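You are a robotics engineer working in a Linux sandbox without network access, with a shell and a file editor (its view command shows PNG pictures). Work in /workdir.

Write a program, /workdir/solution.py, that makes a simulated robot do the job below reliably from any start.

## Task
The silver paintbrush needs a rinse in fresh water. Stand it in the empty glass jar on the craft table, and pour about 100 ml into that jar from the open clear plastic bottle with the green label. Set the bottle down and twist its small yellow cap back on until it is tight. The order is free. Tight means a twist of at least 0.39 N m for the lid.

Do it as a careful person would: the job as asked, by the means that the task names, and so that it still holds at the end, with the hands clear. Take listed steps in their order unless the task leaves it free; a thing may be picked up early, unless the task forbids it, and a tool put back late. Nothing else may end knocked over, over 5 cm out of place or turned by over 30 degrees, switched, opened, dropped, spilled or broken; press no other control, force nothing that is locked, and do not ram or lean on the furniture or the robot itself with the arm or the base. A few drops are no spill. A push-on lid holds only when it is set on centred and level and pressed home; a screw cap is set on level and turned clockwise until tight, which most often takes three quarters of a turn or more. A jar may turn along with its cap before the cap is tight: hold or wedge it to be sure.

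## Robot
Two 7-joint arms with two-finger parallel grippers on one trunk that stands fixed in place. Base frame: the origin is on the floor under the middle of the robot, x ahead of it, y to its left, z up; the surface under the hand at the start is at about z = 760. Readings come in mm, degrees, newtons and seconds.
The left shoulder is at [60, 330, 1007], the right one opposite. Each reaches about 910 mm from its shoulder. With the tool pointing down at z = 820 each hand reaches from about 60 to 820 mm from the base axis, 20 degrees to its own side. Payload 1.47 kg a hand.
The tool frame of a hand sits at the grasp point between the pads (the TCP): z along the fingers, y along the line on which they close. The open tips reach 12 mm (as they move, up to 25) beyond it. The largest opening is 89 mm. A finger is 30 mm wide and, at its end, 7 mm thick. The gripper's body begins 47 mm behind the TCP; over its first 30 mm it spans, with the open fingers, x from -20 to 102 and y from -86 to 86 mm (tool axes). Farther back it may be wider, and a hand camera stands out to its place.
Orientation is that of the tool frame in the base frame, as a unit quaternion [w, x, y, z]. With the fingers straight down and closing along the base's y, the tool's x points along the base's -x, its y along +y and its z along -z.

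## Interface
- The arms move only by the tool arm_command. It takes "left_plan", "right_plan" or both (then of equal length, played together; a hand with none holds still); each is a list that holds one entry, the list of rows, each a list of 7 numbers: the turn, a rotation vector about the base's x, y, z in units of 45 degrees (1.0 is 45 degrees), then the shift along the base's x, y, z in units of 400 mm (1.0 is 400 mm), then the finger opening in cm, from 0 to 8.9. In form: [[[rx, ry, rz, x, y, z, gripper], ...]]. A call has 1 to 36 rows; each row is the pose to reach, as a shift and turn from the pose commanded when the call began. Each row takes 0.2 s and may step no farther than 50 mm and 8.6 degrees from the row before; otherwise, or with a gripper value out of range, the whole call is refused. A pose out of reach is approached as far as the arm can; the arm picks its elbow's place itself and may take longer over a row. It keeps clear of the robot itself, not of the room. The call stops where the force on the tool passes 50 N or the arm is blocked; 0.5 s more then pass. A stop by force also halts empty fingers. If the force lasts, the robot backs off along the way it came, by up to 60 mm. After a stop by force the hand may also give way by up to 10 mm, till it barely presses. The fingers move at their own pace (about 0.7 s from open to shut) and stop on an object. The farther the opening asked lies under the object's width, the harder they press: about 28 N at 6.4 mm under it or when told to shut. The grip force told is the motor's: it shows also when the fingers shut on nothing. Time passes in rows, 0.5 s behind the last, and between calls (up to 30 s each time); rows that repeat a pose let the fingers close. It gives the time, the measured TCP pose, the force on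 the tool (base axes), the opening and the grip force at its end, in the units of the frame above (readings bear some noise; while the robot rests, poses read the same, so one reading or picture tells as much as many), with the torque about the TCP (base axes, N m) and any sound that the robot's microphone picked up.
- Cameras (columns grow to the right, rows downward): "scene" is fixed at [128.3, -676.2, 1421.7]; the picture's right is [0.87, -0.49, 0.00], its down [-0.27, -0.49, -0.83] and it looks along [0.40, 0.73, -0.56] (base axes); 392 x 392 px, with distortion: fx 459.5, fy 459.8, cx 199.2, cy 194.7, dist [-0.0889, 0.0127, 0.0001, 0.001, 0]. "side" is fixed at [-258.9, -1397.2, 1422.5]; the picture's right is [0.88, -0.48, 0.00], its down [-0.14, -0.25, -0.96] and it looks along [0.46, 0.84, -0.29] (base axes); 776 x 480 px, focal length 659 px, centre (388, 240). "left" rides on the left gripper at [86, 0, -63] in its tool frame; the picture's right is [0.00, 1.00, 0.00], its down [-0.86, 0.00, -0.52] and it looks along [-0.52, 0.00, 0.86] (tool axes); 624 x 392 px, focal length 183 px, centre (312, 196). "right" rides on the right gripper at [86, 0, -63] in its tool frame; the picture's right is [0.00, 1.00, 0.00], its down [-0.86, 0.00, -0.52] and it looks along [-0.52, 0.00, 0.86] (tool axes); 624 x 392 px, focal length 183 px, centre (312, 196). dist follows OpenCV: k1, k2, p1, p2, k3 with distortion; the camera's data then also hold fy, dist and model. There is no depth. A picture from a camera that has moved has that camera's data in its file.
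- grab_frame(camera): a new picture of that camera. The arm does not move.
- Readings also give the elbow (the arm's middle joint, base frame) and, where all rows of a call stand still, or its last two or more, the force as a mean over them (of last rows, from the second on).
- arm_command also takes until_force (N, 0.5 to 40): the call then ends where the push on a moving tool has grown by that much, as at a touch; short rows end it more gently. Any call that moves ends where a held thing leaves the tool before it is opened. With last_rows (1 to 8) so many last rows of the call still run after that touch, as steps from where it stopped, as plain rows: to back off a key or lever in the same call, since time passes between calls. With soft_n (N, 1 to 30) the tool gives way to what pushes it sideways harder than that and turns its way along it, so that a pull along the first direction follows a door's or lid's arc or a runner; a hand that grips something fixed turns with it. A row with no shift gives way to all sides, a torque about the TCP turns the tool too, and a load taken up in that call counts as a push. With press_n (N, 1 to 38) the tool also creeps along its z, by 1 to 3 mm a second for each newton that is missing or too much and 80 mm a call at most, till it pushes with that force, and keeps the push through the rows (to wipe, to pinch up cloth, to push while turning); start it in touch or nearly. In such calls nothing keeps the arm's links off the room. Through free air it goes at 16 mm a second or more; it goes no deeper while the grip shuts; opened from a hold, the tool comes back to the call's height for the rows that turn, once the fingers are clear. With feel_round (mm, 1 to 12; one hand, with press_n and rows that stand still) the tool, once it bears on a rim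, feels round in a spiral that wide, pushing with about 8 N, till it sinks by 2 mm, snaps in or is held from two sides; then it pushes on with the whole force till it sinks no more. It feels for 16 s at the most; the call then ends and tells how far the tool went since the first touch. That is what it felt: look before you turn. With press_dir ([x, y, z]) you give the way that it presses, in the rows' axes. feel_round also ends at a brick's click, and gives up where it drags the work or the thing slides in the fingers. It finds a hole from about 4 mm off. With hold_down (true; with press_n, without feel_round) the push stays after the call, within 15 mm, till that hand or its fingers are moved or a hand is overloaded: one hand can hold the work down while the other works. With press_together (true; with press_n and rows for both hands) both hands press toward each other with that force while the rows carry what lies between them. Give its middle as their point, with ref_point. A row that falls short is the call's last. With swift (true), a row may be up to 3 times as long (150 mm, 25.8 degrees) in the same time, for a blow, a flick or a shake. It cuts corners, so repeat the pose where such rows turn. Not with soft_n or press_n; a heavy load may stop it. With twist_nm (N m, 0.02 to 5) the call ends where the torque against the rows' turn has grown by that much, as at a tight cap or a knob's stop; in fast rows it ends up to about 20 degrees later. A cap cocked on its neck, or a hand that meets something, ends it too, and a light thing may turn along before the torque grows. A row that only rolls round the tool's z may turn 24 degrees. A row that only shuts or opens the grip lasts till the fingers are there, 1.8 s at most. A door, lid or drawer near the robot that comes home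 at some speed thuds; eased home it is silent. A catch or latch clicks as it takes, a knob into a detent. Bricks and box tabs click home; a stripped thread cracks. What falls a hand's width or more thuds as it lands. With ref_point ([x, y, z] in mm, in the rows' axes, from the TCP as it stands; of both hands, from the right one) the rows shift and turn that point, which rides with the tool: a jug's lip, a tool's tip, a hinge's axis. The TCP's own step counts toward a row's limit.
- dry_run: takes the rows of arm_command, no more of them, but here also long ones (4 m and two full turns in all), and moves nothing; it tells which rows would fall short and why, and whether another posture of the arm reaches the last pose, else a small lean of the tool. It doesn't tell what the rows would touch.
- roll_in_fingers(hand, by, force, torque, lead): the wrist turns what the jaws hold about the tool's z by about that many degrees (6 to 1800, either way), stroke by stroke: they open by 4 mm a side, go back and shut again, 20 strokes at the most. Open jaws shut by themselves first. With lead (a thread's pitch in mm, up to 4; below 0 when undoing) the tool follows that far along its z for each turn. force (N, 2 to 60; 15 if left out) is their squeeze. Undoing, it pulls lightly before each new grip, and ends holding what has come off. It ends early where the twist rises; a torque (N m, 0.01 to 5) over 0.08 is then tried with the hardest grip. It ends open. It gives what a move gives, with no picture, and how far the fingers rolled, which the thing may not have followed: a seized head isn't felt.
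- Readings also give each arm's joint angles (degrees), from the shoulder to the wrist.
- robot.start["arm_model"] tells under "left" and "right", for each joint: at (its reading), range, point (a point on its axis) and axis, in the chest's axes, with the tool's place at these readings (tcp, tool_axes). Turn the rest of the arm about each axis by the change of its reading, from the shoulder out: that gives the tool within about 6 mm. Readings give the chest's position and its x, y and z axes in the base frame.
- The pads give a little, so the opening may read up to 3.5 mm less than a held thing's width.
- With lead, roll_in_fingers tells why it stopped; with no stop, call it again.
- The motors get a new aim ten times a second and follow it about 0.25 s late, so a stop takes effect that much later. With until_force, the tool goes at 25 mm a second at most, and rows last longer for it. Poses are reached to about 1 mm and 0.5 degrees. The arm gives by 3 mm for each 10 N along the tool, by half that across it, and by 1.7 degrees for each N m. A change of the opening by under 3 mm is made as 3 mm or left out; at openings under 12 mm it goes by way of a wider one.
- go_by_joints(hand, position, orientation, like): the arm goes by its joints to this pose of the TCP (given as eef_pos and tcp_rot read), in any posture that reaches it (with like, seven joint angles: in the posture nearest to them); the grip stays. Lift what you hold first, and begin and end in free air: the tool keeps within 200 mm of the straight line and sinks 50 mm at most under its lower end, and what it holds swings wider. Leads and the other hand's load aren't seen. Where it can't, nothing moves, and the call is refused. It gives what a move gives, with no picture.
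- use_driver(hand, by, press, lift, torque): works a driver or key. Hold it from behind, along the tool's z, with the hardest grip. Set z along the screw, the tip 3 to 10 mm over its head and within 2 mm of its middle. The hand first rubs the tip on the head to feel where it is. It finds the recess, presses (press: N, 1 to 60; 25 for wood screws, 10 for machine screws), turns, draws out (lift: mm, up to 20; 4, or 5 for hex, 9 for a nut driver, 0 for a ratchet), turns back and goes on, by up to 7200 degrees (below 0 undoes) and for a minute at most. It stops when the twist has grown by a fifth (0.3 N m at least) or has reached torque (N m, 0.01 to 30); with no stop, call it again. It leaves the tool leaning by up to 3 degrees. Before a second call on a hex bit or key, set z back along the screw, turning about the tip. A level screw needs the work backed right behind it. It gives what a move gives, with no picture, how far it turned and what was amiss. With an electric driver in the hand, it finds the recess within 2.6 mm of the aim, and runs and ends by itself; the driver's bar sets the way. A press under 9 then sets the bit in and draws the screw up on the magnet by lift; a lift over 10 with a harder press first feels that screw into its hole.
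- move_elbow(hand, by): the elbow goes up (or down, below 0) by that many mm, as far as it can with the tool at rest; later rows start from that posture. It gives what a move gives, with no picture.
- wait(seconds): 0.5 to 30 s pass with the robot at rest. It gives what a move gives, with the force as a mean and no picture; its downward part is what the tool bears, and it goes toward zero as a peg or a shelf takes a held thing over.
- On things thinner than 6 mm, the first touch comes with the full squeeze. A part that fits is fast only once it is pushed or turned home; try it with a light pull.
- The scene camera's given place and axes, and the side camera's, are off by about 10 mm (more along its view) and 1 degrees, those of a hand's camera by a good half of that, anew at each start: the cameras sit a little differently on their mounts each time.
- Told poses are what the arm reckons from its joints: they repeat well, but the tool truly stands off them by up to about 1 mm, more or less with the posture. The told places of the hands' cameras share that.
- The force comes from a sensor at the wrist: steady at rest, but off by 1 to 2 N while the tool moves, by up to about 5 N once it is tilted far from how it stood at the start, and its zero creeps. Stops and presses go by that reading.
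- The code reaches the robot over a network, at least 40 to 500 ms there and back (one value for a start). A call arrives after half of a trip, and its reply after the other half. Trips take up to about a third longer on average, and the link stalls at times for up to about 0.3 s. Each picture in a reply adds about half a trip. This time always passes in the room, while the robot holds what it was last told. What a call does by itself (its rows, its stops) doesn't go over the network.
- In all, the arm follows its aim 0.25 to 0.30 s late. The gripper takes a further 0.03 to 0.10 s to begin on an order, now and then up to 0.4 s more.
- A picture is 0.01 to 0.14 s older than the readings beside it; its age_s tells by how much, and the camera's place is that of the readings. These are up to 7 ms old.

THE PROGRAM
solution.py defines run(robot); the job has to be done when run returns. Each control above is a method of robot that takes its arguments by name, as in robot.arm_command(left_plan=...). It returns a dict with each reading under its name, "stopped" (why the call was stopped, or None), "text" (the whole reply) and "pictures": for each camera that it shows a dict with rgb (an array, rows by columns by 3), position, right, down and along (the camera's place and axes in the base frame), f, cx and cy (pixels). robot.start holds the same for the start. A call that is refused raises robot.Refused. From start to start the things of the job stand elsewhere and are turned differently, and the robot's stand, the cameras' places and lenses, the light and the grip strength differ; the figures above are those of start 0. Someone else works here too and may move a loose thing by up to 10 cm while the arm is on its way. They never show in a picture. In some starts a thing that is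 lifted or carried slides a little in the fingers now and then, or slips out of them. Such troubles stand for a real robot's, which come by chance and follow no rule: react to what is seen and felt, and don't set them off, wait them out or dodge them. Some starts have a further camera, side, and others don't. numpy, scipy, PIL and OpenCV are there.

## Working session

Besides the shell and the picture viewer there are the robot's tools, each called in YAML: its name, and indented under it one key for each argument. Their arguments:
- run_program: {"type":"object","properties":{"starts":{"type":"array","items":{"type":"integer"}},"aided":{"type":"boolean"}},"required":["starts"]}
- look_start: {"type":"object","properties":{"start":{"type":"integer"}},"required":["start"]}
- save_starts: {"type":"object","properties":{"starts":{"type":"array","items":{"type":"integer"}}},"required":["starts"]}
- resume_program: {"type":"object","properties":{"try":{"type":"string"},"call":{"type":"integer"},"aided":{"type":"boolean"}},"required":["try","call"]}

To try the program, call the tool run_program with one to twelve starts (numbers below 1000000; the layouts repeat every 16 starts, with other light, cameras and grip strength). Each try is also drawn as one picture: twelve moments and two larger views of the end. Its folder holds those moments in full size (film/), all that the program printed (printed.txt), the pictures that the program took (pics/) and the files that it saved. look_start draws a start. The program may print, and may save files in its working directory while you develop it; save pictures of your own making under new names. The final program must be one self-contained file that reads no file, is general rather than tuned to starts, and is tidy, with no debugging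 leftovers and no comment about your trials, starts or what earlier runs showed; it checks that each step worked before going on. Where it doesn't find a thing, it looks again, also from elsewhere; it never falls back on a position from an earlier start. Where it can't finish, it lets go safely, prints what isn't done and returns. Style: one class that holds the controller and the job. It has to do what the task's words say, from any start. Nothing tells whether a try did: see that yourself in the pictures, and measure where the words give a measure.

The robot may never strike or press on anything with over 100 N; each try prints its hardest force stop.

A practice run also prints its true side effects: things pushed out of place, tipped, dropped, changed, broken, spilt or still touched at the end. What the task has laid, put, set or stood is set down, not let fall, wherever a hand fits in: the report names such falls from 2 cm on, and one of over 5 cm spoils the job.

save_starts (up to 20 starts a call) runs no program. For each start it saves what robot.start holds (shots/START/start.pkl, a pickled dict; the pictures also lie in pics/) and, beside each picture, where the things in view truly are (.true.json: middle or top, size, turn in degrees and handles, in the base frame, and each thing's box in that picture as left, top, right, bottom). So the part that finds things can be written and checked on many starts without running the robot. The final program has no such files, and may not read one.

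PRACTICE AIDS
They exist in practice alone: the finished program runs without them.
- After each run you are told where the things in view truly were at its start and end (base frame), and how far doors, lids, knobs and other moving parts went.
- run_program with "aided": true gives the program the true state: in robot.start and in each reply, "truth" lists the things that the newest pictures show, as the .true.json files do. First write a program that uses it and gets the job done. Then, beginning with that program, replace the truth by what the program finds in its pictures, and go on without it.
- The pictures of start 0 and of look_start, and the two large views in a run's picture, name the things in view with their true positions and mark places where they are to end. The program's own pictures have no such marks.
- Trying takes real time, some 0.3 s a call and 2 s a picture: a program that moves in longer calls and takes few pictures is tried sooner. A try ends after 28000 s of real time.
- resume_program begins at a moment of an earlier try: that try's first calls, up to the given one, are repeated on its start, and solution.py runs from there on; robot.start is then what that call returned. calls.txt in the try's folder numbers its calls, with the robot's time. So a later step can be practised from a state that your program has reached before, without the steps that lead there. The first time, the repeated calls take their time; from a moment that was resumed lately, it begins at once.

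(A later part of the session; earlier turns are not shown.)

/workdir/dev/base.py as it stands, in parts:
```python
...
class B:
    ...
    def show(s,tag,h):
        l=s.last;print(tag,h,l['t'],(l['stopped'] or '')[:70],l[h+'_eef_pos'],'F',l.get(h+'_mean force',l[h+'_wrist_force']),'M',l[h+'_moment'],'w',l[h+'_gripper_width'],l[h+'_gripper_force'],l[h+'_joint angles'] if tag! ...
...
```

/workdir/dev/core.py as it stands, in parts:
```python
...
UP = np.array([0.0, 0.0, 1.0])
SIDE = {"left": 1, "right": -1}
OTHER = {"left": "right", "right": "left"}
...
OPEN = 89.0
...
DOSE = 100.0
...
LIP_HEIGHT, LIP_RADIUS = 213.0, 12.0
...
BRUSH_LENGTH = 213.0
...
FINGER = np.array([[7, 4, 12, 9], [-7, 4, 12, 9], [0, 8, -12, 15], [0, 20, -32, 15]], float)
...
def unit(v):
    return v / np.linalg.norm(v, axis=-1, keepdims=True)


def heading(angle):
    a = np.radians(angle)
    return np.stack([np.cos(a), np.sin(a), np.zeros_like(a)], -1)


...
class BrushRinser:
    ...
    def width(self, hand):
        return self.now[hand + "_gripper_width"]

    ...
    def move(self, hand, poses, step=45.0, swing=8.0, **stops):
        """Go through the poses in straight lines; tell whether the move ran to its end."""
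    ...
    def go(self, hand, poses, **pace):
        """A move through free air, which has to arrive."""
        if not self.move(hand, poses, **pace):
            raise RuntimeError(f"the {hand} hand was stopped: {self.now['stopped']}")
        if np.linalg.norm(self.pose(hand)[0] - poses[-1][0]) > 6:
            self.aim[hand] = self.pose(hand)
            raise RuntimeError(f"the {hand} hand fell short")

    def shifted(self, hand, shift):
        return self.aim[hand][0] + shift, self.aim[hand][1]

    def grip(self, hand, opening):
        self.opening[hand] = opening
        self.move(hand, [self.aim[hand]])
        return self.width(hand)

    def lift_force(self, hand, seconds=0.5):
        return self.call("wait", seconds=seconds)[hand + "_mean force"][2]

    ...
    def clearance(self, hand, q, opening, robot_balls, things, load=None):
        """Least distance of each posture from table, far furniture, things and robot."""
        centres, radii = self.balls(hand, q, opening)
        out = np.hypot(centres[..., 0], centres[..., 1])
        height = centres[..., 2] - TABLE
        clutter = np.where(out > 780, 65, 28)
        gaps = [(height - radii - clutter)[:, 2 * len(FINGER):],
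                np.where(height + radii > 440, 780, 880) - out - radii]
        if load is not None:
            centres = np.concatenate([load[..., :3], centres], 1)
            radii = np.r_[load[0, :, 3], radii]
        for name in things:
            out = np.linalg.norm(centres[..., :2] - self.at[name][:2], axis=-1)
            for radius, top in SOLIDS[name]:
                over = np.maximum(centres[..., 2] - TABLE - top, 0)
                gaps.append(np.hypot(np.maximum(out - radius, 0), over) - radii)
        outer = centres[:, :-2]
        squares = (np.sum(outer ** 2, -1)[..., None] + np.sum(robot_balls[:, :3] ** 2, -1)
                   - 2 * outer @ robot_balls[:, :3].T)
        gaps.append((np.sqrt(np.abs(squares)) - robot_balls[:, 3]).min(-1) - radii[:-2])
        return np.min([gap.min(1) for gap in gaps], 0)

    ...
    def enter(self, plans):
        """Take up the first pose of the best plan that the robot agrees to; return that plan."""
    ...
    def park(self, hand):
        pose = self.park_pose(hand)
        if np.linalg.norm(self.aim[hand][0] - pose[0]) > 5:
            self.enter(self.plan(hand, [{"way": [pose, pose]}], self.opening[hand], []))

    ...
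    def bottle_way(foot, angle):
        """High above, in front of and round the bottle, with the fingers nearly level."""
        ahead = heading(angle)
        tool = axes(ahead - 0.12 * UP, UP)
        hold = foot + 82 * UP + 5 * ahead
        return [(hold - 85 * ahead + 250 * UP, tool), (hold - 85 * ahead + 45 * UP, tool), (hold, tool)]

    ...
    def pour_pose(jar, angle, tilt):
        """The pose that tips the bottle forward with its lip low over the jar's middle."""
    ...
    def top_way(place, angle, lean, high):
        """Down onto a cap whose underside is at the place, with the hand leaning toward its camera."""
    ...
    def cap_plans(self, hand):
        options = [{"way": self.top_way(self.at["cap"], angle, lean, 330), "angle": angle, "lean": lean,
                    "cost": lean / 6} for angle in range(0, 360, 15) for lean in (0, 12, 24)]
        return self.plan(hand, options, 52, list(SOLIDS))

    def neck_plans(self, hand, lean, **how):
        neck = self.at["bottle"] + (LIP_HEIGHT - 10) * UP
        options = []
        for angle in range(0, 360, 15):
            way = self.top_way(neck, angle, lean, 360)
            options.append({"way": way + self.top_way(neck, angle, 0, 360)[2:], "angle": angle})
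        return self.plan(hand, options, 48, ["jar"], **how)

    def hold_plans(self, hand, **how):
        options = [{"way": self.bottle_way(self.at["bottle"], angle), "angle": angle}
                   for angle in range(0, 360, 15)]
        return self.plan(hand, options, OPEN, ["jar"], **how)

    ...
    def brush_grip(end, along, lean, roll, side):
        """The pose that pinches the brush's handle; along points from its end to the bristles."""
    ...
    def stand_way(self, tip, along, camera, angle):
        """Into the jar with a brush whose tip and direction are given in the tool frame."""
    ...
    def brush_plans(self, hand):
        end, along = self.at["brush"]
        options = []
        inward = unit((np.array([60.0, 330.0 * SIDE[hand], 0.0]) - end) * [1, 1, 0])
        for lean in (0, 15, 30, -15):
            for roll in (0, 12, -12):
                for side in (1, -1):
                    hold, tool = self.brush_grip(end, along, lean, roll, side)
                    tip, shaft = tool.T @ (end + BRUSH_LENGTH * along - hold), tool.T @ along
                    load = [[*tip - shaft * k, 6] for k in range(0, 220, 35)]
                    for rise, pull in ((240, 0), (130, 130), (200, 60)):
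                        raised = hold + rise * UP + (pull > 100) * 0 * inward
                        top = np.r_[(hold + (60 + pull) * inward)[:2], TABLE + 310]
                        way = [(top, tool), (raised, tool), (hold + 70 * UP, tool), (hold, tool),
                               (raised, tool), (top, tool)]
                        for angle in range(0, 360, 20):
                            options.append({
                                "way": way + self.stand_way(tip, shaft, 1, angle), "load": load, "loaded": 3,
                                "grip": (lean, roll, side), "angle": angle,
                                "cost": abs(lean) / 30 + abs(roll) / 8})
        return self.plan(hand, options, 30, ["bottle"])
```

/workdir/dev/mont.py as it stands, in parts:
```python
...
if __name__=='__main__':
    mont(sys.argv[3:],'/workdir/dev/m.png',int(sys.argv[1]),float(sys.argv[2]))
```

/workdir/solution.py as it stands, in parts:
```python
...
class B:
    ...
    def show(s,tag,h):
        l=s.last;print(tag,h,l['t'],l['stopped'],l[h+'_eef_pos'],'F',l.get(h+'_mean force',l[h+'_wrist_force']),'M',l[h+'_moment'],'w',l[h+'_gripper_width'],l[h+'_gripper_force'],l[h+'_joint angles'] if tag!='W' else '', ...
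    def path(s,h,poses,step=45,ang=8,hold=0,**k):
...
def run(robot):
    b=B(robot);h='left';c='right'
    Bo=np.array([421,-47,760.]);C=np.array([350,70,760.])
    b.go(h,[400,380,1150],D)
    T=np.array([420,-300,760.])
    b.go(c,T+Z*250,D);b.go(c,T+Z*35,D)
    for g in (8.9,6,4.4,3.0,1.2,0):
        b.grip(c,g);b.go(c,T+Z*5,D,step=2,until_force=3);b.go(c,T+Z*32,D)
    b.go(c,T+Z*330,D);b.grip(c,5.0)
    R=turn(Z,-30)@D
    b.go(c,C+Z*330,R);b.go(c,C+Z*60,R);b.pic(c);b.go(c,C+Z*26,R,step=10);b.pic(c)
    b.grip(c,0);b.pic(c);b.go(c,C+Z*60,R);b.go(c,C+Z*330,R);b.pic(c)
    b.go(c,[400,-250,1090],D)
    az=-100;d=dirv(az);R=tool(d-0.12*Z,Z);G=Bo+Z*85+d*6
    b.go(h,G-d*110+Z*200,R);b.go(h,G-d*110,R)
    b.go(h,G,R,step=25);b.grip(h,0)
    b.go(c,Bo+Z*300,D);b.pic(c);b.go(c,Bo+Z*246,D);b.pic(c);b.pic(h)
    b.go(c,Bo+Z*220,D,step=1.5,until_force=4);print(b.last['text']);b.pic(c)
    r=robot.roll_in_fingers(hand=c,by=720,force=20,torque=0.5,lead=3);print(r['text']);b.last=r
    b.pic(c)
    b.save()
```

```bash
cd /workdir/dev; python3 - <<'E'
s=open('core.py').read()
s=s.replace("""        clutter = np.where(out > 780, 65, 28)
        gaps = [(height - radii - clutter)[:, 2 * len(FINGER):],""","""        clutter = np.interp(out, [520, 600, 760, 800], [15, 22, 28, 65])
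        gaps = [3 * (height - radii - clutter)[:, 2 * len(FINGER):],""")
s=s.replace("raised = hold + rise * UP + (pull > 100) * 0 * inward","raised = hold + rise * UP")
open('core.py','w').write(s)
E
python3 tplan.py
```

```text
[ -11.  -32.  -11.  115.   -6.   96. -136.] [  11.  -35.  -24.  115.  -14.   98. -126.]
0 POUR r n=211 c=2.7 [120, 120] w=[14. 25.  2.] 1.0
    CAP l n=182 c=0.6 [180, 0] w=[50. 34.  1.] | NECK l n=77 c=0.8 [180] w=[131.  40.   2.] | HOLD r n=17 c=1.1 [135] w=[24. 29.  1.]
    CAP r n=181 c=0.7 [180, 0] w=[50. 50.  1.] | NECK r n=87 c=0.7 [165] w=[129.  49.   1.] | HOLD l n=16 c=0.7 [240] w=[30. 25.  1.]
    BRUSH ['l n=68 c=2.5 [(-15, 0, -1), 280] w=[24. 26.  3.]', 'r n=1554 c=0.9 [(0, 0, -1), 320] w=[58. 27.  2.]'] 7.4
[  11.  -35.  -24.  115.  -14.   98. -126.] [  11.  -35.  -24.  115.  -14.   98. -126.]
1 POUR r n=225 c=2.7 [105, 105] w=[14. 23.  2.] 0.9
    CAP l n=212 c=0.6 [195, 0] w=[107.  37.   1.] | NECK l n=70 c=1.0 [195] w=[143.  34.   2.] | HOLD r n=21 c=0.9 [90] w=[29. 20.  1.]
    CAP r n=176 c=0.8 [180, 0] w=[111.  48.   1.] | NECK r n=71 c=0.8 [165] w=[144.  43.   2.] | HOLD l n=22 c=0.7 [255] w=[28. 27.  1.]
    BRUSH ['l n=76 c=2.1 [(-15, 0, 1), 260] w=[47. 17.  3.]', 'r n=905 c=1.0 [(0, 0, -1), 100] w=[39. 25.  2.]'] 5.4
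2 POUR r n=88 c=3.0 [150, 150] w=[14. 26.  2.] 0.6
    CAP l n=102 c=2.7 [150, 0] w=[15. 21.  2.] | NECK l n=48 c=0.8 [150] w=[49. 34.  1.] | HOLD r n=1 c=1.0 [150] w=[30. 26.  1.]
    CAP r n=19 c=5.2 [315, 24] w=[30. 62.  1.] | NECK NONE | HOLD l n=14 c=1.8 [120] w=[30. 22.  2.]
    BRUSH ['l n=439 c=1.4 [(-15, 0, -1), 220] w=[65. 35.  2.]', 'r n=980 c=0.9 [(0, 0, -1), 100] w=[44. 27.  2.]'] 8.3
3 POUR r n=202 c=3.3 [150, 75] w=[14. 34.  2.] 1.3
    CAP l n=208 c=0.6 [180, 0] w=[126.  34.   1.] | NECK l n=56 c=0.7 [150] w=[144.  34.   1.] | HOLD r n=39 c=0.8 [150] w=[30. 43.  1.]
    CAP r n=208 c=0.8 [150, 0] w=[79. 58.  1.] | NECK r n=68 c=0.7 [165] w=[143.  34.   1.] | HOLD l n=18 c=0.7 [210] w=[30. 25.  1.]
    BRUSH ['l n=39 c=6.5 [(0, -12, 1), 320] w=[ 7. 29.  4.]', 'r n=1744 c=0.8 [(0, 0, -1), 240] w=[96. 49.  2.]'] 8.6
4 POUR l n=252 c=2.6 [225, 225] w=[14. 25.  1.] 1.4
    CAP l n=73 c=4.3 [30, 12] w=[16. 49.  1.] | NECK l n=72 c=0.7 [180] w=[145.  41.   1.] | HOLD r n=27 c=0.8 [120] w=[30. 41.  1.]
    CAP r n=46 c=4.2 [120, 12] w=[16. 50.  2.] | NECK r n=85 c=0.7 [150] w=[145.  63.   1.] | HOLD l n=25 c=0.7 [240] w=[30. 23.  1.]
    BRUSH ['l n=22 c=3.9 [(-15, -12, 1), 220] w=[23. 20.  3.]', 'r n=1119 c=0.9 [(0, 0, -1), 240] w=[46. 34.  2.]'] 7.2
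5 POUR r n=68 c=3.3 [135, 75] w=[14. 20.  2.] 1.1
    CAP l n=175 c=0.8 [225, 0] w=[30. 35.  2.] | NECK l n=61 c=0.6 [165] w=[144.  37.   1.] | HOLD r n=16 c=0.7 [150] w=[30. 27.  1.]
    CAP r n=161 c=0.8 [120, 0] w=[33. 58.  1.] | NECK r n=66 c=0.7 [195] w=[145.  48.   1.] | HOLD l n=30 c=0.8 [195] w=[30. 23.  1.]
    BRUSH ['NONE', 'r n=1477 c=0.9 [(0, 0, -1), 260] w=[96. 33.  2.]'] 8.3
6 POUR r n=177 c=2.7 [135, 135] w=[14. 21.  1.] 0.9
    CAP l n=147 c=1.4 [165, 0] w=[20. 21.  1.] | NECK l n=70 c=0.6 [165] w=[145.  38.   1.] | HOLD r n=21 c=0.8 [150] w=[30. 26.  1.]
    CAP r n=131 c=1.7 [165, 0] w=[20. 60.  1.] | NECK r n=77 c=0.7 [165] w=[145.  53.   1.] | HOLD l n=17 c=0.9 [195] w=[30. 23.  1.]
    BRUSH ['l n=116 c=1.6 [(-15, 0, 1), 220] w=[37. 29.  2.]', 'r n=1591 c=0.8 [(0, 0, -1), 260] w=[72. 25.  2.]'] 9.2
7 POUR r n=204 c=2.7 [120, 120] w=[14. 24.  2.] 1.2
    CAP l n=180 c=0.6 [195, 0] w=[45. 37.  1.] | NECK l n=77 c=0.8 [180] w=[144.  41.   1.] | HOLD r n=18 c=0.7 [120] w=[30. 26.  1.]
    CAP r n=146 c=0.8 [180, 0] w=[46. 48.  1.] | NECK r n=83 c=0.7 [165] w=[144.  50.   1.] | HOLD l n=23 c=0.7 [240] w=[30. 24.  1.]
    BRUSH ['l n=60 c=2.9 [(-15, 0, -1), 280] w=[25. 17.  3.]', 'r n=969 c=1.0 [(0, 0, -1), 100] w=[52. 25.  2.]'] 5.3
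8 POUR r n=150 c=3.0 [105, 105] w=[14. 20.  2.] 0.9
    CAP l n=181 c=0.7 [195, 0] w=[42. 24.  2.] | NECK l n=73 c=0.5 [210] w=[144.  43.   1.] | HOLD r n=18 c=0.8 [120] w=[30. 39.  1.]
    CAP r n=159 c=0.9 [195, 0] w=[42. 44.  2.] | NECK NONE | HOLD l n=24 c=1.2 [285] w=[24. 29.  1.]
    BRUSH ['l n=419 c=0.9 [(0, 0, 1), 260] w=[31. 35.  2.]', 'r n=1428 c=1.0 [(0, 0, -1), 280] w=[104.  30.   2.]'] 8.9
9 POUR l n=238 c=2.8 [270, 255] w=[14. 24.  2.] 1.0
    CAP l n=209 c=0.7 [195, 0] w=[116.  24.   2.] | NECK NONE | HOLD r n=22 c=1.2 [75] w=[23. 21.  1.]
    CAP r n=165 c=0.9 [195, 0] w=[143.  44.   2.] | NECK r n=65 c=1.0 [150] w=[144.  37.   2.] | HOLD l n=17 c=1.3 [285] w=[27. 30.  2.]
    BRUSH ['l n=84 c=3.0 [(-15, 0, 1), 220] w=[15. 25.  2.]', 'NONE'] 3.1
10 POUR l n=151 c=3.1 [210, 240] w=[14. 20.  2.] 0.8
    CAP l n=208 c=0.7 [195, 0] w=[116.  24.   2.] | NECK l n=62 c=0.7 [165] w=[144.  35.   1.] | HOLD r n=14 c=0.8 [150] w=[30. 21.  1.]
    CAP r n=161 c=0.9 [195, 0] w=[84. 44.  2.] | NECK r n=73 c=0.6 [195] w=[144.  45.   1.] | HOLD l n=18 c=0.8 [210] w=[30. 20.  1.]
    BRUSH ['l n=376 c=0.9 [(0, 0, 1), 260] w=[40. 35.  2.]', 'r n=1432 c=1.0 [(0, 0, -1), 280] w=[45. 32.  2.]'] 8.0
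11 POUR l n=247 c=2.8 [255, 255] w=[14. 28.  2.] 1.0
    CAP l n=132 c=1.2 [15, 0] w=[23. 38.  1.] | NECK NONE | HOLD r n=23 c=1.3 [300] w=[28. 31.  1.]
    CAP r n=95 c=1.2 [75, 0] w=[25. 48.  1.] | NECK r n=68 c=0.8 [150] w=[144.  45.   2.] | HOLD l n=18 c=0.9 [285] w=[30. 21.  1.]
    BRUSH ['l n=276 c=2.1 [(-15, 0, 1), 180] w=[32. 17.  3.]', 'r n=462 c=1.8 [(15, 0, -1), 120] w=[25. 29.  2.]'] 4.3
12 POUR r n=137 c=2.9 [105, 105] w=[14. 26.  2.] 0.9
    CAP l n=208 c=0.6 [195, 0] w=[144.  33.   1.] | NECK l n=70 c=1.8 [165] w=[143.  19.   4.] | HOLD r n=17 c=1.2 [315] w=[30. 25.  1.]
    CAP r n=157 c=1.0 [195, 0] w=[142.  33.   2.] | NECK r n=66 c=0.8 [150] w=[144.  51.   2.] | HOLD l n=22 c=0.8 [270] w=[29. 22.  1.]
    BRUSH ['l n=133 c=2.0 [(-15, 0, -1), 280] w=[51. 30.  3.]', 'r n=535 c=2.0 [(30, 0, -1), 300] w=[32. 32.  2.]'] 4.6
13 POUR r n=179 c=2.7 [135, 135] w=[14. 33.  1.] 1.0
    CAP l n=192 c=0.6 [180, 0] w=[49. 32.  1.] | NECK l n=77 c=0.7 [180] w=[144.  48.   1.] | HOLD r n=19 c=0.8 [150] w=[30. 25.  1.]
    CAP r n=174 c=0.8 [180, 0] w=[31. 54.  1.] | NECK r n=80 c=0.6 [180] w=[144.  50.   1.] | HOLD l n=24 c=0.7 [225] w=[30. 23.  1.]
    BRUSH ['l n=22 c=6.8 [(-15, -12, -1), 320] w=[18.  9.  4.]', 'r n=1096 c=0.9 [(0, 0, -1), 260] w=[42. 35.  2.]'] 5.6
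14 POUR r n=197 c=2.7 [150, 150] w=[14. 27.  2.] 1.0
    CAP l n=33 c=5.1 [60, 24] w=[28. 37.  1.] | NECK l n=70 c=0.7 [180] w=[145.  41.   1.] | HOLD r n=21 c=0.8 [135] w=[30. 34.  1.]
    CAP r n=16 c=6.6 [105, 24] w=[17. 29.  3.] | NECK r n=87 c=0.7 [150] w=[145.  58.   1.] | HOLD l n=25 c=0.8 [225] w=[30. 20.  1.]
    BRUSH ['l n=41 c=2.7 [(0, -12, 1), 300] w=[28. 30.  2.]', 'r n=1733 c=0.8 [(0, 0, -1), 260] w=[61. 33.  2.]'] 8.2
15 POUR l n=263 c=2.8 [255, 255] w=[14. 28.  2.] 1.0
    CAP l n=101 c=1.9 [45, 0] w=[19. 24.  2.] | NECK l n=68 c=1.4 [195] w=[143.  23.   3.] | HOLD r n=19 c=1.0 [75] w=[27. 20.  1.]
    CAP r n=62 c=1.8 [105, 0] w=[20. 44.  2.] | NECK r n=66 c=0.9 [165] w=[144.  41.   2.] | HOLD l n=19 c=1.0 [285] w=[30. 20.  1.]
    BRUSH ['l n=405 c=2.1 [(-15, 0, 1), 200] w=[21. 30.  2.]', 'r n=190 c=5.1 [(30, 12, -1), 0] w=[14. 34.  2.]'] 4.7
```

```bash
cd /workdir/dev; cat > job.py <<'E'

    # ---------------------------------------------------------------- the job

    def take_bottle(self, make_plans):
        """Close a hand round the standing bottle; return the plan that was followed."""
        for _ in range(5):
            plan = self.enter(make_plans())
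            hand, angle = plan["hand"], plan["angle"]
            if self.look_again(hand, "bottle") > 15:
                continue
            back = [self.aim[hand]]
            self.go(hand, self.bottle_way(self.at["bottle"], angle)[1:2], step=35)
            if self.look_again(hand, "bottle") < 15:
                back.insert(0, self.aim[hand])
                arrived = self.move(hand, self.bottle_way(self.at["bottle"], angle)[2:], step=12)
                if arrived and 55 < self.grip(hand, 0) < 65:
                    return plan
                self.grip(hand, OPEN)
            self.go(hand, back, step=30)
        raise RuntimeError("the bottle could not be gripped")

    def let_go_of_bottle(self, hand):
        self.grip(hand, OPEN)
        back = -85 * unit(self.aim[hand][1][:, 2] * [1, 1, 0])
        self.go(hand, [self.shifted(hand, back + 45 * UP)], step=20)
        self.go(hand, [self.shifted(hand, 205 * UP)])

    def dose(self, hand, pose_at):
        tilt = 56.0
        self.go(hand, [pose_at(tilt)], step=15, swing=3)
        print("WEIGH0", self.weigh(hand))
        rate = 0.0
        last = None
        for _ in range(80):
            tilt += 2 if self.poured < 3 else 1
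            self.go(hand, [pose_at(tilt)])
            samples = [(self.now["t"], self.now[hand + "_wrist_force"][2])]
            while True:
                self.lift_force(hand)
                samples.append((self.now["t"], self.now[hand + "_wrist_force"][2]))
                (t0, f0), (t1, f1) = samples[-2:]
                rate = 102 * (f1 - f0) / (t1 - t0)
                if len(samples) == 2 and last:
                    self.poured += (t0 - last[0]) * (last[1] + rate) / 2
                self.poured += 102 * (f1 - f0)
                print("DOSE", tilt, round(t1, 2), f0, f1, self.now[hand + "_mean force"][2], round(rate, 1), round(self.poured, 1))
                if rate < 3 or self.poured + rate > DOSE:
                    break
            if self.poured < 4:
                self.poured = rate = 0.0
            last = (t1, rate)
            if self.poured + rate > DOSE or tilt >= 100:
                break
        self.go(hand, [pose_at(tilt - 10), pose_at(56)], step=15, swing=4)
        print("WEIGH1", self.weigh(hand))

    def weigh(self, hand):
        pose = self.aim[hand]
        forces = []
        for k in range(16):
            self.go(hand, [self.shifted(hand, 3 * UP), pose, pose])
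            forces.append(self.now[hand + "_wrist_force"][2])
        return np.mean(forces), np.std(forces), forces

    def pour(self):
        plan = self.take_bottle(self.pour_plans)
        hand = plan["hand"]
        hold = self.aim[hand]
        self.look(hand, "held")
        raised = self.shifted(hand, 140 * UP)
        self.go(hand, [raised], step=15)
        self.look(hand, "raised")

        def pose_at(tilt):
            return self.pour_pose(self.at["jar"], plan["pour"], tilt)

        self.go(hand, [pose_at(tilt) for tilt in (0, 12, 25, 37, 45)], step=20, swing=4)
        self.look_again(hand, "jar")
        self.dose(hand, pose_at)
        self.look(hand, "poured")
        self.go(hand, [pose_at(tilt) for tilt in (45, 37, 25, 12, 0)] + [raised], step=20, swing=4)
        self.go(hand, [(hold[0] + 30 * UP, hold[1])], step=15)
        self.look(hand, "before down")
        self.move(hand, [(hold[0] - 10 * UP, hold[1])], step=3, until_force=4)
        self.let_go_of_bottle(hand)
        self.park(hand)

    def pick_cap(self, hands):
        for _ in range(5):
            plan = self.enter([plan for hand in hands for plan in self.cap_plans(hand)])
            hand = plan["hand"]
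            if self.look_again(hand, "cap") > 8:
                continue
            top = self.aim[hand]
            self.grip(hand, 52)
            near = self.top_way(self.at["cap"], plan["angle"], plan["lean"], 330)[1]
            self.go(hand, [near], step=30)
            if self.look_again(hand, "cap") < 8:
                hold = self.top_way(self.at["cap"], plan["angle"], plan["lean"], 330)[2]
                self.move(hand, [hold], step=5, until_force=6)
                if 28 < self.grip(hand, 0) < 35:
                    self.look(hand, "cap gripped")
                    self.go(hand, [near, top], step=25)
                    if self.width(hand) > 25:
                        return plan
                    self.grip(hand, 52)
                    continue
                self.grip(hand, 52)
            self.go(hand, [near, top], step=30)
        raise RuntimeError("the cap could not be picked up")

    def put_cap_on(self):
        hands = [hand for hand in SIDE if self.neck_plans(hand, 0)]
        picked = self.pick_cap(hands)
        hand, lean = picked["hand"], picked["lean"]
        plan = self.enter(self.neck_plans(hand, lean))
        self.look_again(hand, "bottle")

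        def way(rise=0.0):
            return self.top_way(self.at["bottle"] + (LIP_HEIGHT + rise) * UP, plan["angle"], lean, 360)

        self.go(hand, [way(25)[2]], step=20)
        self.look_again(hand, "bottle")
        self.go(hand, [way(6)[2]], step=10)
        self.look(hand, "over neck")
        self.move(hand, [way(-12)[2]], step=1.5, until_force=3)
        print("SEAT", self.pose(hand)[0] - way()[2][0])
        self.grip(hand, 48)
        self.look(hand, "seated")
        self.go(hand, [way()[1], way()[0]], step=20)
        self.look(hand, "seated above")
        self.grip(hand, OPEN)
        self.park(hand)

    def tighten(self):
        hands = [hand for hand in SIDE if self.neck_plans(OTHER[hand], 0)]
        holder = self.take_bottle(lambda: [plan for hand in hands for plan in self.hold_plans(hand)])["hand"]
        hand = OTHER[holder]
        plan = self.enter(self.neck_plans(hand, 0))
        self.look_again(hand, "bottle")

        def way():
            return self.top_way(self.at["bottle"] + (LIP_HEIGHT - 6.5) * UP, plan["angle"], 0, 360)

        self.grip(hand, 48)
        self.go(hand, [way()[1]], step=25)
        self.look_again(hand, "bottle")
        self.go(hand, [way()[2]], step=8)
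        self.look(hand, "round cap")
        reply = self.call("roll_in_fingers", hand=hand, by=720, force=20, torque=0.5, lead=3)
        print(reply["text"])
        self.aim[hand] = self.pose(hand)
        self.opening[hand] = self.width(hand)
        self.grip(hand, 48)
        self.look(hand, "tight")
        self.go(hand, [self.shifted(hand, 130 * UP)], step=25)
        self.grip(hand, OPEN)
        self.park(hand)
        self.let_go_of_bottle(holder)
        self.park(holder)

    def stand_brush(self):
        for _ in range(5):
            plan = self.enter(self.brush_plans("right") or self.brush_plans("left"))
            hand, way = plan["hand"], plan["way"]
            if self.look_again(hand, "brush") > 10:
                continue
            self.grip(hand, 30)
            self.go(hand, way[1:3], step=30)
            if self.look_again(hand, "brush") < 10:
                end, along = self.at["brush"]
                hold = self.brush_grip(end, along, *plan["grip"])
                self.move(hand, [(hold[0] + 20 * UP, hold[1])], step=15)
                self.move(hand, [hold], step=4, until_force=5)
                hold = self.aim[hand]
                if 3 < self.grip(hand, 0) < 14:
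                    self.look(hand, "brush gripped")
                    self.go(hand, way[4:6], step=20)
                    self.look(hand, "brush lifted")
                    if self.width(hand) > 3:
                        tip, shaft = hold[1].T @ (end + BRUSH_LENGTH * along - hold[0]), hold[1].T @ along
                        stand = self.stand_way(tip, shaft, 1, plan["angle"])
                        self.go(hand, stand[:1], step=30, swing=6)
                        self.look_again(hand, "jar")
                        stand = self.stand_way(tip, shaft, 1, plan["angle"])
                        self.go(hand, stand[1:2], step=20)
                        self.look(hand, "brush over jar")
                        self.move(hand, stand[2:4], step=4, swing=2, until_force=3)
                        self.look(hand, "brush in jar")
                        self.grip(hand, 30)
                        self.go(hand, stand[4:], step=15)
                        self.look(hand, "brush stands")
                        self.grip(hand, OPEN)
                        self.park(hand)
                        return
                    continue
                self.grip(hand, 30)
            self.go(hand, way[4:6], step=30)
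        raise RuntimeError("the brush could not be stood in the jar")

    def run(self):
        self.survey()
        self.pour()
        self.put_cap_on()
        self.tighten()
        self.stand_brush()
E
cat > wrap_aided.py <<'E'


import pickle, traceback, time
np.set_printoptions(precision=1,suppress=True,linewidth=200)
NAMES={'rinsing jar':'jar','water bottle':'bottle','lid':'cap','round paintbrush':'brush'}
class Dev(BrushRinser):
    def __init__(s,robot):
        super().__init__(robot);s.log=[];s.T={};s.note(robot.start,'start');s.n=0
        for c in SIDE: s.keep(c,robot.start['pictures'][c],'start',robot.start)
    def keep(s,c,pic,tag,r):
        s.log.append(dict(cam=c,tag=tag,now={k:v for k,v in s.now.items() if k not in('pictures','text','arm_model','truth')},pic=dict(pic),truth=dict(s.T),seen=r.get('truth')))
    def note(s,r,tag):
        for o in r.get('truth') or []:
            if o['name'] in NAMES:
                k=NAMES[o['name']];p=s.T.get(k)
                if p is None or np.abs(np.subtract(p['centre'],o['centre'])).max()>1.5 or abs(p.get('tilt',0)-o.get('tilt',0))>1.5:
                    print('      T',k,o['centre'],'yaw',o.get('yaw'),'tilt',o.get('tilt'))
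                s.T[k]=o
    def call(s,control,**a):
        try:r=super().call(control,**a)
        except s.robot.Refused as e:
            print('REFUSED',control,e);raise
        s.n+=1
        hs=[h for h in SIDE if h+'_plan' in a or a.get('hand')==h]
        if control=='dry_run':print(s.n,control,r['text'][:150])
        elif hs:
            h=hs[0];print(s.n,control[:3],h[0],r['t'],r[h+'_eef_pos'],'F',r[h+'_wrist_force'],'w',r[h+'_gripper_width'],(r['stopped'] or '')[:90],
                [x for x in r['text'].split('\n') if not x.startswith(('left','right','t:','chest','stopped in','truth'))] or '', (np.array(r[h+'_joint angles']),np.array(a['like'])) if control=='go_by_joints' else '')
        s.note(r,control);return r
    def look(s,hand,tag):
        r=s.call('grab_frame',camera=hand);s.keep(hand,r['pictures'][hand],tag,r);print('   LOOK',len(s.log)-1,hand,tag)
    def truth(s,k):
        o=s.T[k]
        if k!='brush':return np.r_[o['centre'][:2],760.]
        t=np.radians(o['tilt']);d=heading(o['yaw'])*np.cos(t)+UP*np.sin(t)
        return (np.array(o['centre'])-106.5*d,d)
    def survey(s):
        for k in NAMES.values():s.at[k]=s.truth(k)
        for h in SIDE:s.park(h)
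        for h in SIDE:s.look(h,'park')
    def look_again(s,hand,k):
        s.look(hand,'again '+k)
        if k=='jar':s.look(OTHER[hand],'again other '+k)
        old=s.at[k];s.at[k]=s.truth(k)
        d=np.linalg.norm(np.subtract(old,s.at[k]))
        if d>3:print('MOVED',k,d)
        return d
def run(robot):
    j=Dev(robot)
    try:j.run()
    except Exception:print(traceback.format_exc())
    pickle.dump(j.log,open('log.pkl','wb'))
E
cat core.py job.py wrap_aided.py > ../solution.py; python3 -c "import ast;ast.parse(open('/workdir/solution.py').read())"
```

```text
(no output)
```

run_program:
  starts: [0]
  aided: true

```text
start 0: the program ran to its end; ended at 23 s after 17 calls; force stops 1, the hardest at 55 N; side effects: rinse jar was pushed out of place; water bottle is still touched; picture: runs/007_start0/film.png
truly, at the start (base frame, mm): round paintbrush middle [626.0, -52.0, 777.0], turned 90.0 degrees; rinse jar top [324.0, -156.0, 765.0], turned -31.0 degrees; water bottle middle [421.0, -47.0, 866.0], turned -77.0 degrees; rinsing jar middle [324.0, -156.0, 810.0], turned -31.0 degrees; lid middle [350.0, 70.0, 766.0], turned -90.0 degrees
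truly, at the end (base frame, mm): round paintbrush middle [626.0, -52.0, 777.0], turned 90.0 degrees; rinse jar top [300.0, -195.0, 765.0], turned -69.0 degrees; water bottle middle [370.0, -230.0, 960.0], turned -76.0 degrees; rinsing jar middle [300.0, -195.0, 810.0], turned -69.0 degrees; blank card middle [595.0, -385.0, 762.0], turned -92.0 degrees; lid middle [350.0, 70.0, 766.0], turned -90.0 degrees; balloon card middle [596.0, -38.0, 760.0], turned -90.0 degrees; happy birthday stamp middle [525.0, -520.0, 774.0], turned -86.0 degrees; pink craft mat middle [605.0, -494.0, 761.0], turned -90.0 degrees; thank you stamp middle [585.0, -525.0, 774.0], turned -96.0 degrees; white paint pan middle [626.0, 37.0, 774.0], turned -60.0 degrees; sponge middle [515.0, 420.0, 776.0]; black paint pan middle [598.0, 85.0, 774.0], turned -60.0 degrees
      T brush [626.0, -52.0, 777.0] yaw 90.0 tilt 10
      T bottle [421.0, -47.0, 866.0] yaw -77.0 tilt 0
      T jar [324.0, -156.0, 810.0] yaw -31.0 tilt 0
      T cap [350.0, 70.0, 766.0] yaw -90.0 tilt 0
1 go_ l 2.6 [330.8, 469.6, 1150.5] F [-0.1, -0.6, -0.2] w 88.8   (array([ -11.3,  -31.6,  -10.4,  114.9,   -5.4,   96. , -136. ]), array([ -10.8,  -31.6,  -10.8,  115. ,   -5.7,   96.1, -135.6]))
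2 dry_run every row is in reach
3 go_ r 4.9 [329.2, -470.3, 1150.1] F [0.4, 0.1, 0.0] w 88.8   (array([  11.8,  -35.5,  -24.4,  114.5,  -14.1,   98.4, -125.5]), array([  11.3,  -35.4,  -24.1,  114.6,  -13.8,   98.2, -125.7]))
4 dry_run every row is in reach
   LOOK 2 left park
   LOOK 3 right park
7 go_ r 9.1 [460.6, -116.5, 1092.0] F [0.3, -0.5, 0.6] w 88.8   (array([ -18.8,   17.1,   18.3,  104. ,   62.5,  110. , -125.9]), array([ -18.6,   17.3,   18.2,  104. ,   62.7,  110.1, -125.8]))
8 dry_run every row is in reach
   LOOK 4 right again bottle
10 arm r 11.4 [460.9, -115.8, 886.6] F [0.5, -0.2, -0.2] w 88.8   
   LOOK 5 right again bottle
12 arm r 14.1 [418.2, -42.7, 842.0] F [0.6, -0.7, -0.2] w 88.8   
13 arm r 15.9 [418.4, -42.7, 842.3] F [1.0, -0.7, -0.2] w 58.8   
   LOOK 6 right held
15 arm r 18.9 [418.7, -43.0, 982.1] F [0.7, -0.3, -3.1] w 58.4   
      T bottle [423.0, -50.0, 968.0] yaw -75.0 tilt 7
   LOOK 7 right raised
17 arm r 22.8 [369.7, -230.4, 961.8] F [0.8, -2.6, 3.1] w 59.1 stopped in row 16 (right hand): the force on the tool passed its limit at 55 N (the readin ['stops so far: 1, the hardest at 55 N'] 
      T bottle [371.0, -231.0, 959.0] yaw -77.0 tilt 17
      T jar [300.0, -195.0, 810.0] yaw -69.0 tilt 0
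Traceback (most recent call last):
  File "solution.py", line 687, in run
    try:j.run()
        ~~~~~^^
  File "solution.py", line 634, in run
    self.pour()
    ~~~~~~~~~^^
  File "solution.py", line 508, in pour
    self.go(hand, [pose_at(tilt) for tilt in (0, 12, 25, 37, 45)], step=20, swing=4)
    ~~~~~~~^^^^^^^^^^^^^^^^^^^^^^^^^^^^^^^^^^^^^^^^^^^^^^^^^^^^^^^^^^^^^^^^^^^^^^^^^
  File "solution.py", line 127, in go
    raise RuntimeError(f"the {hand} hand was stopped: {self.now['stopped']}")
RuntimeError: the right hand was stopped: stopped in row 16 (right hand): the force on the tool passed its limit at 55 N (the readings are from after the stop); the commanded pose is now the measured one
```

```bash
cd /workdir; ls runs/007_start0 runs/007_start0/pics; cat dev/mont.py; cat > dev/show.py <<'E'
import sys,pickle,numpy as np,cv2
# show.py run cols scale idx...
L=pickle.load(open(sys.argv[1]+'/log.pkl','rb'));cols=int(sys.argv[2]);sc=float(sys.argv[3])
idx=[int(i) for i in sys.argv[4:]] or range(len(L))
ims=[]
for i in idx:
    im=cv2.resize(np.ascontiguousarray(L[i]['pic']['rgb'][...,::-1]),None,fx=sc,fy=sc,interpolation=cv2.INTER_CUBIC if sc>1 else cv2.INTER_AREA)
    cv2.putText(im,f"{i} {L[i]['cam']} {L[i]['tag']}",(4,14),0,0.5,(0,0,255),1);ims.append(im)
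while len(ims)%cols:ims.append(ims[0]*0)
cv2.imwrite('/workdir/dev/m.png',np.vstack([np.hstack(ims[i:i+cols]) for i in range(0,len(ims),cols)]))
E
python3 dev/show.py runs/007_start0 2 1 2 3 4 5 6 7
```

```text
runs/007_start0:
calls.txt
film
film.png
log.pkl
pics
printed.txt
solution.py

runs/007_start0/pics:
000_left.json
000_left.png
000_right.json
000_right.png
000_scene.json
000_scene.png
000_side.json
000_side.png
006_left.json
006_left.png
007_right.json
007_right.png
010_right.json
010_right.png
013_right.json
013_right.png
016_right.json
016_right.png
019_right.json
019_right.png
import sys,cv2,numpy as np
def mont(files,out,cols=2,scale=1.0):
    ims=[cv2.imread(f) if isinstance(f,str) else f for f in files]
    ims=[cv2.resize(i,None,fx=scale,fy=scale,interpolation=cv2.INTER_CUBIC if scale>1 else cv2.INTER_AREA) for i in ims]
    H=max(i.shape[0] for i in ims);W=max(i.shape[1] for i in ims)
    rows=(len(ims)+cols-1)//cols
    o=np.zeros((rows*H,cols*W,3),np.uint8)
    for k,i in enumerate(ims):
        o[k//cols*H:k//cols*H+i.shape[0],k%cols*W:k%cols*W+i.shape[1]]=i
    cv2.imwrite(out,o)
if __name__=='__main__':
    mont(sys.argv[3:],'/workdir/dev/m.png',int(sys.argv[1]),float(sys.argv[2]))
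```

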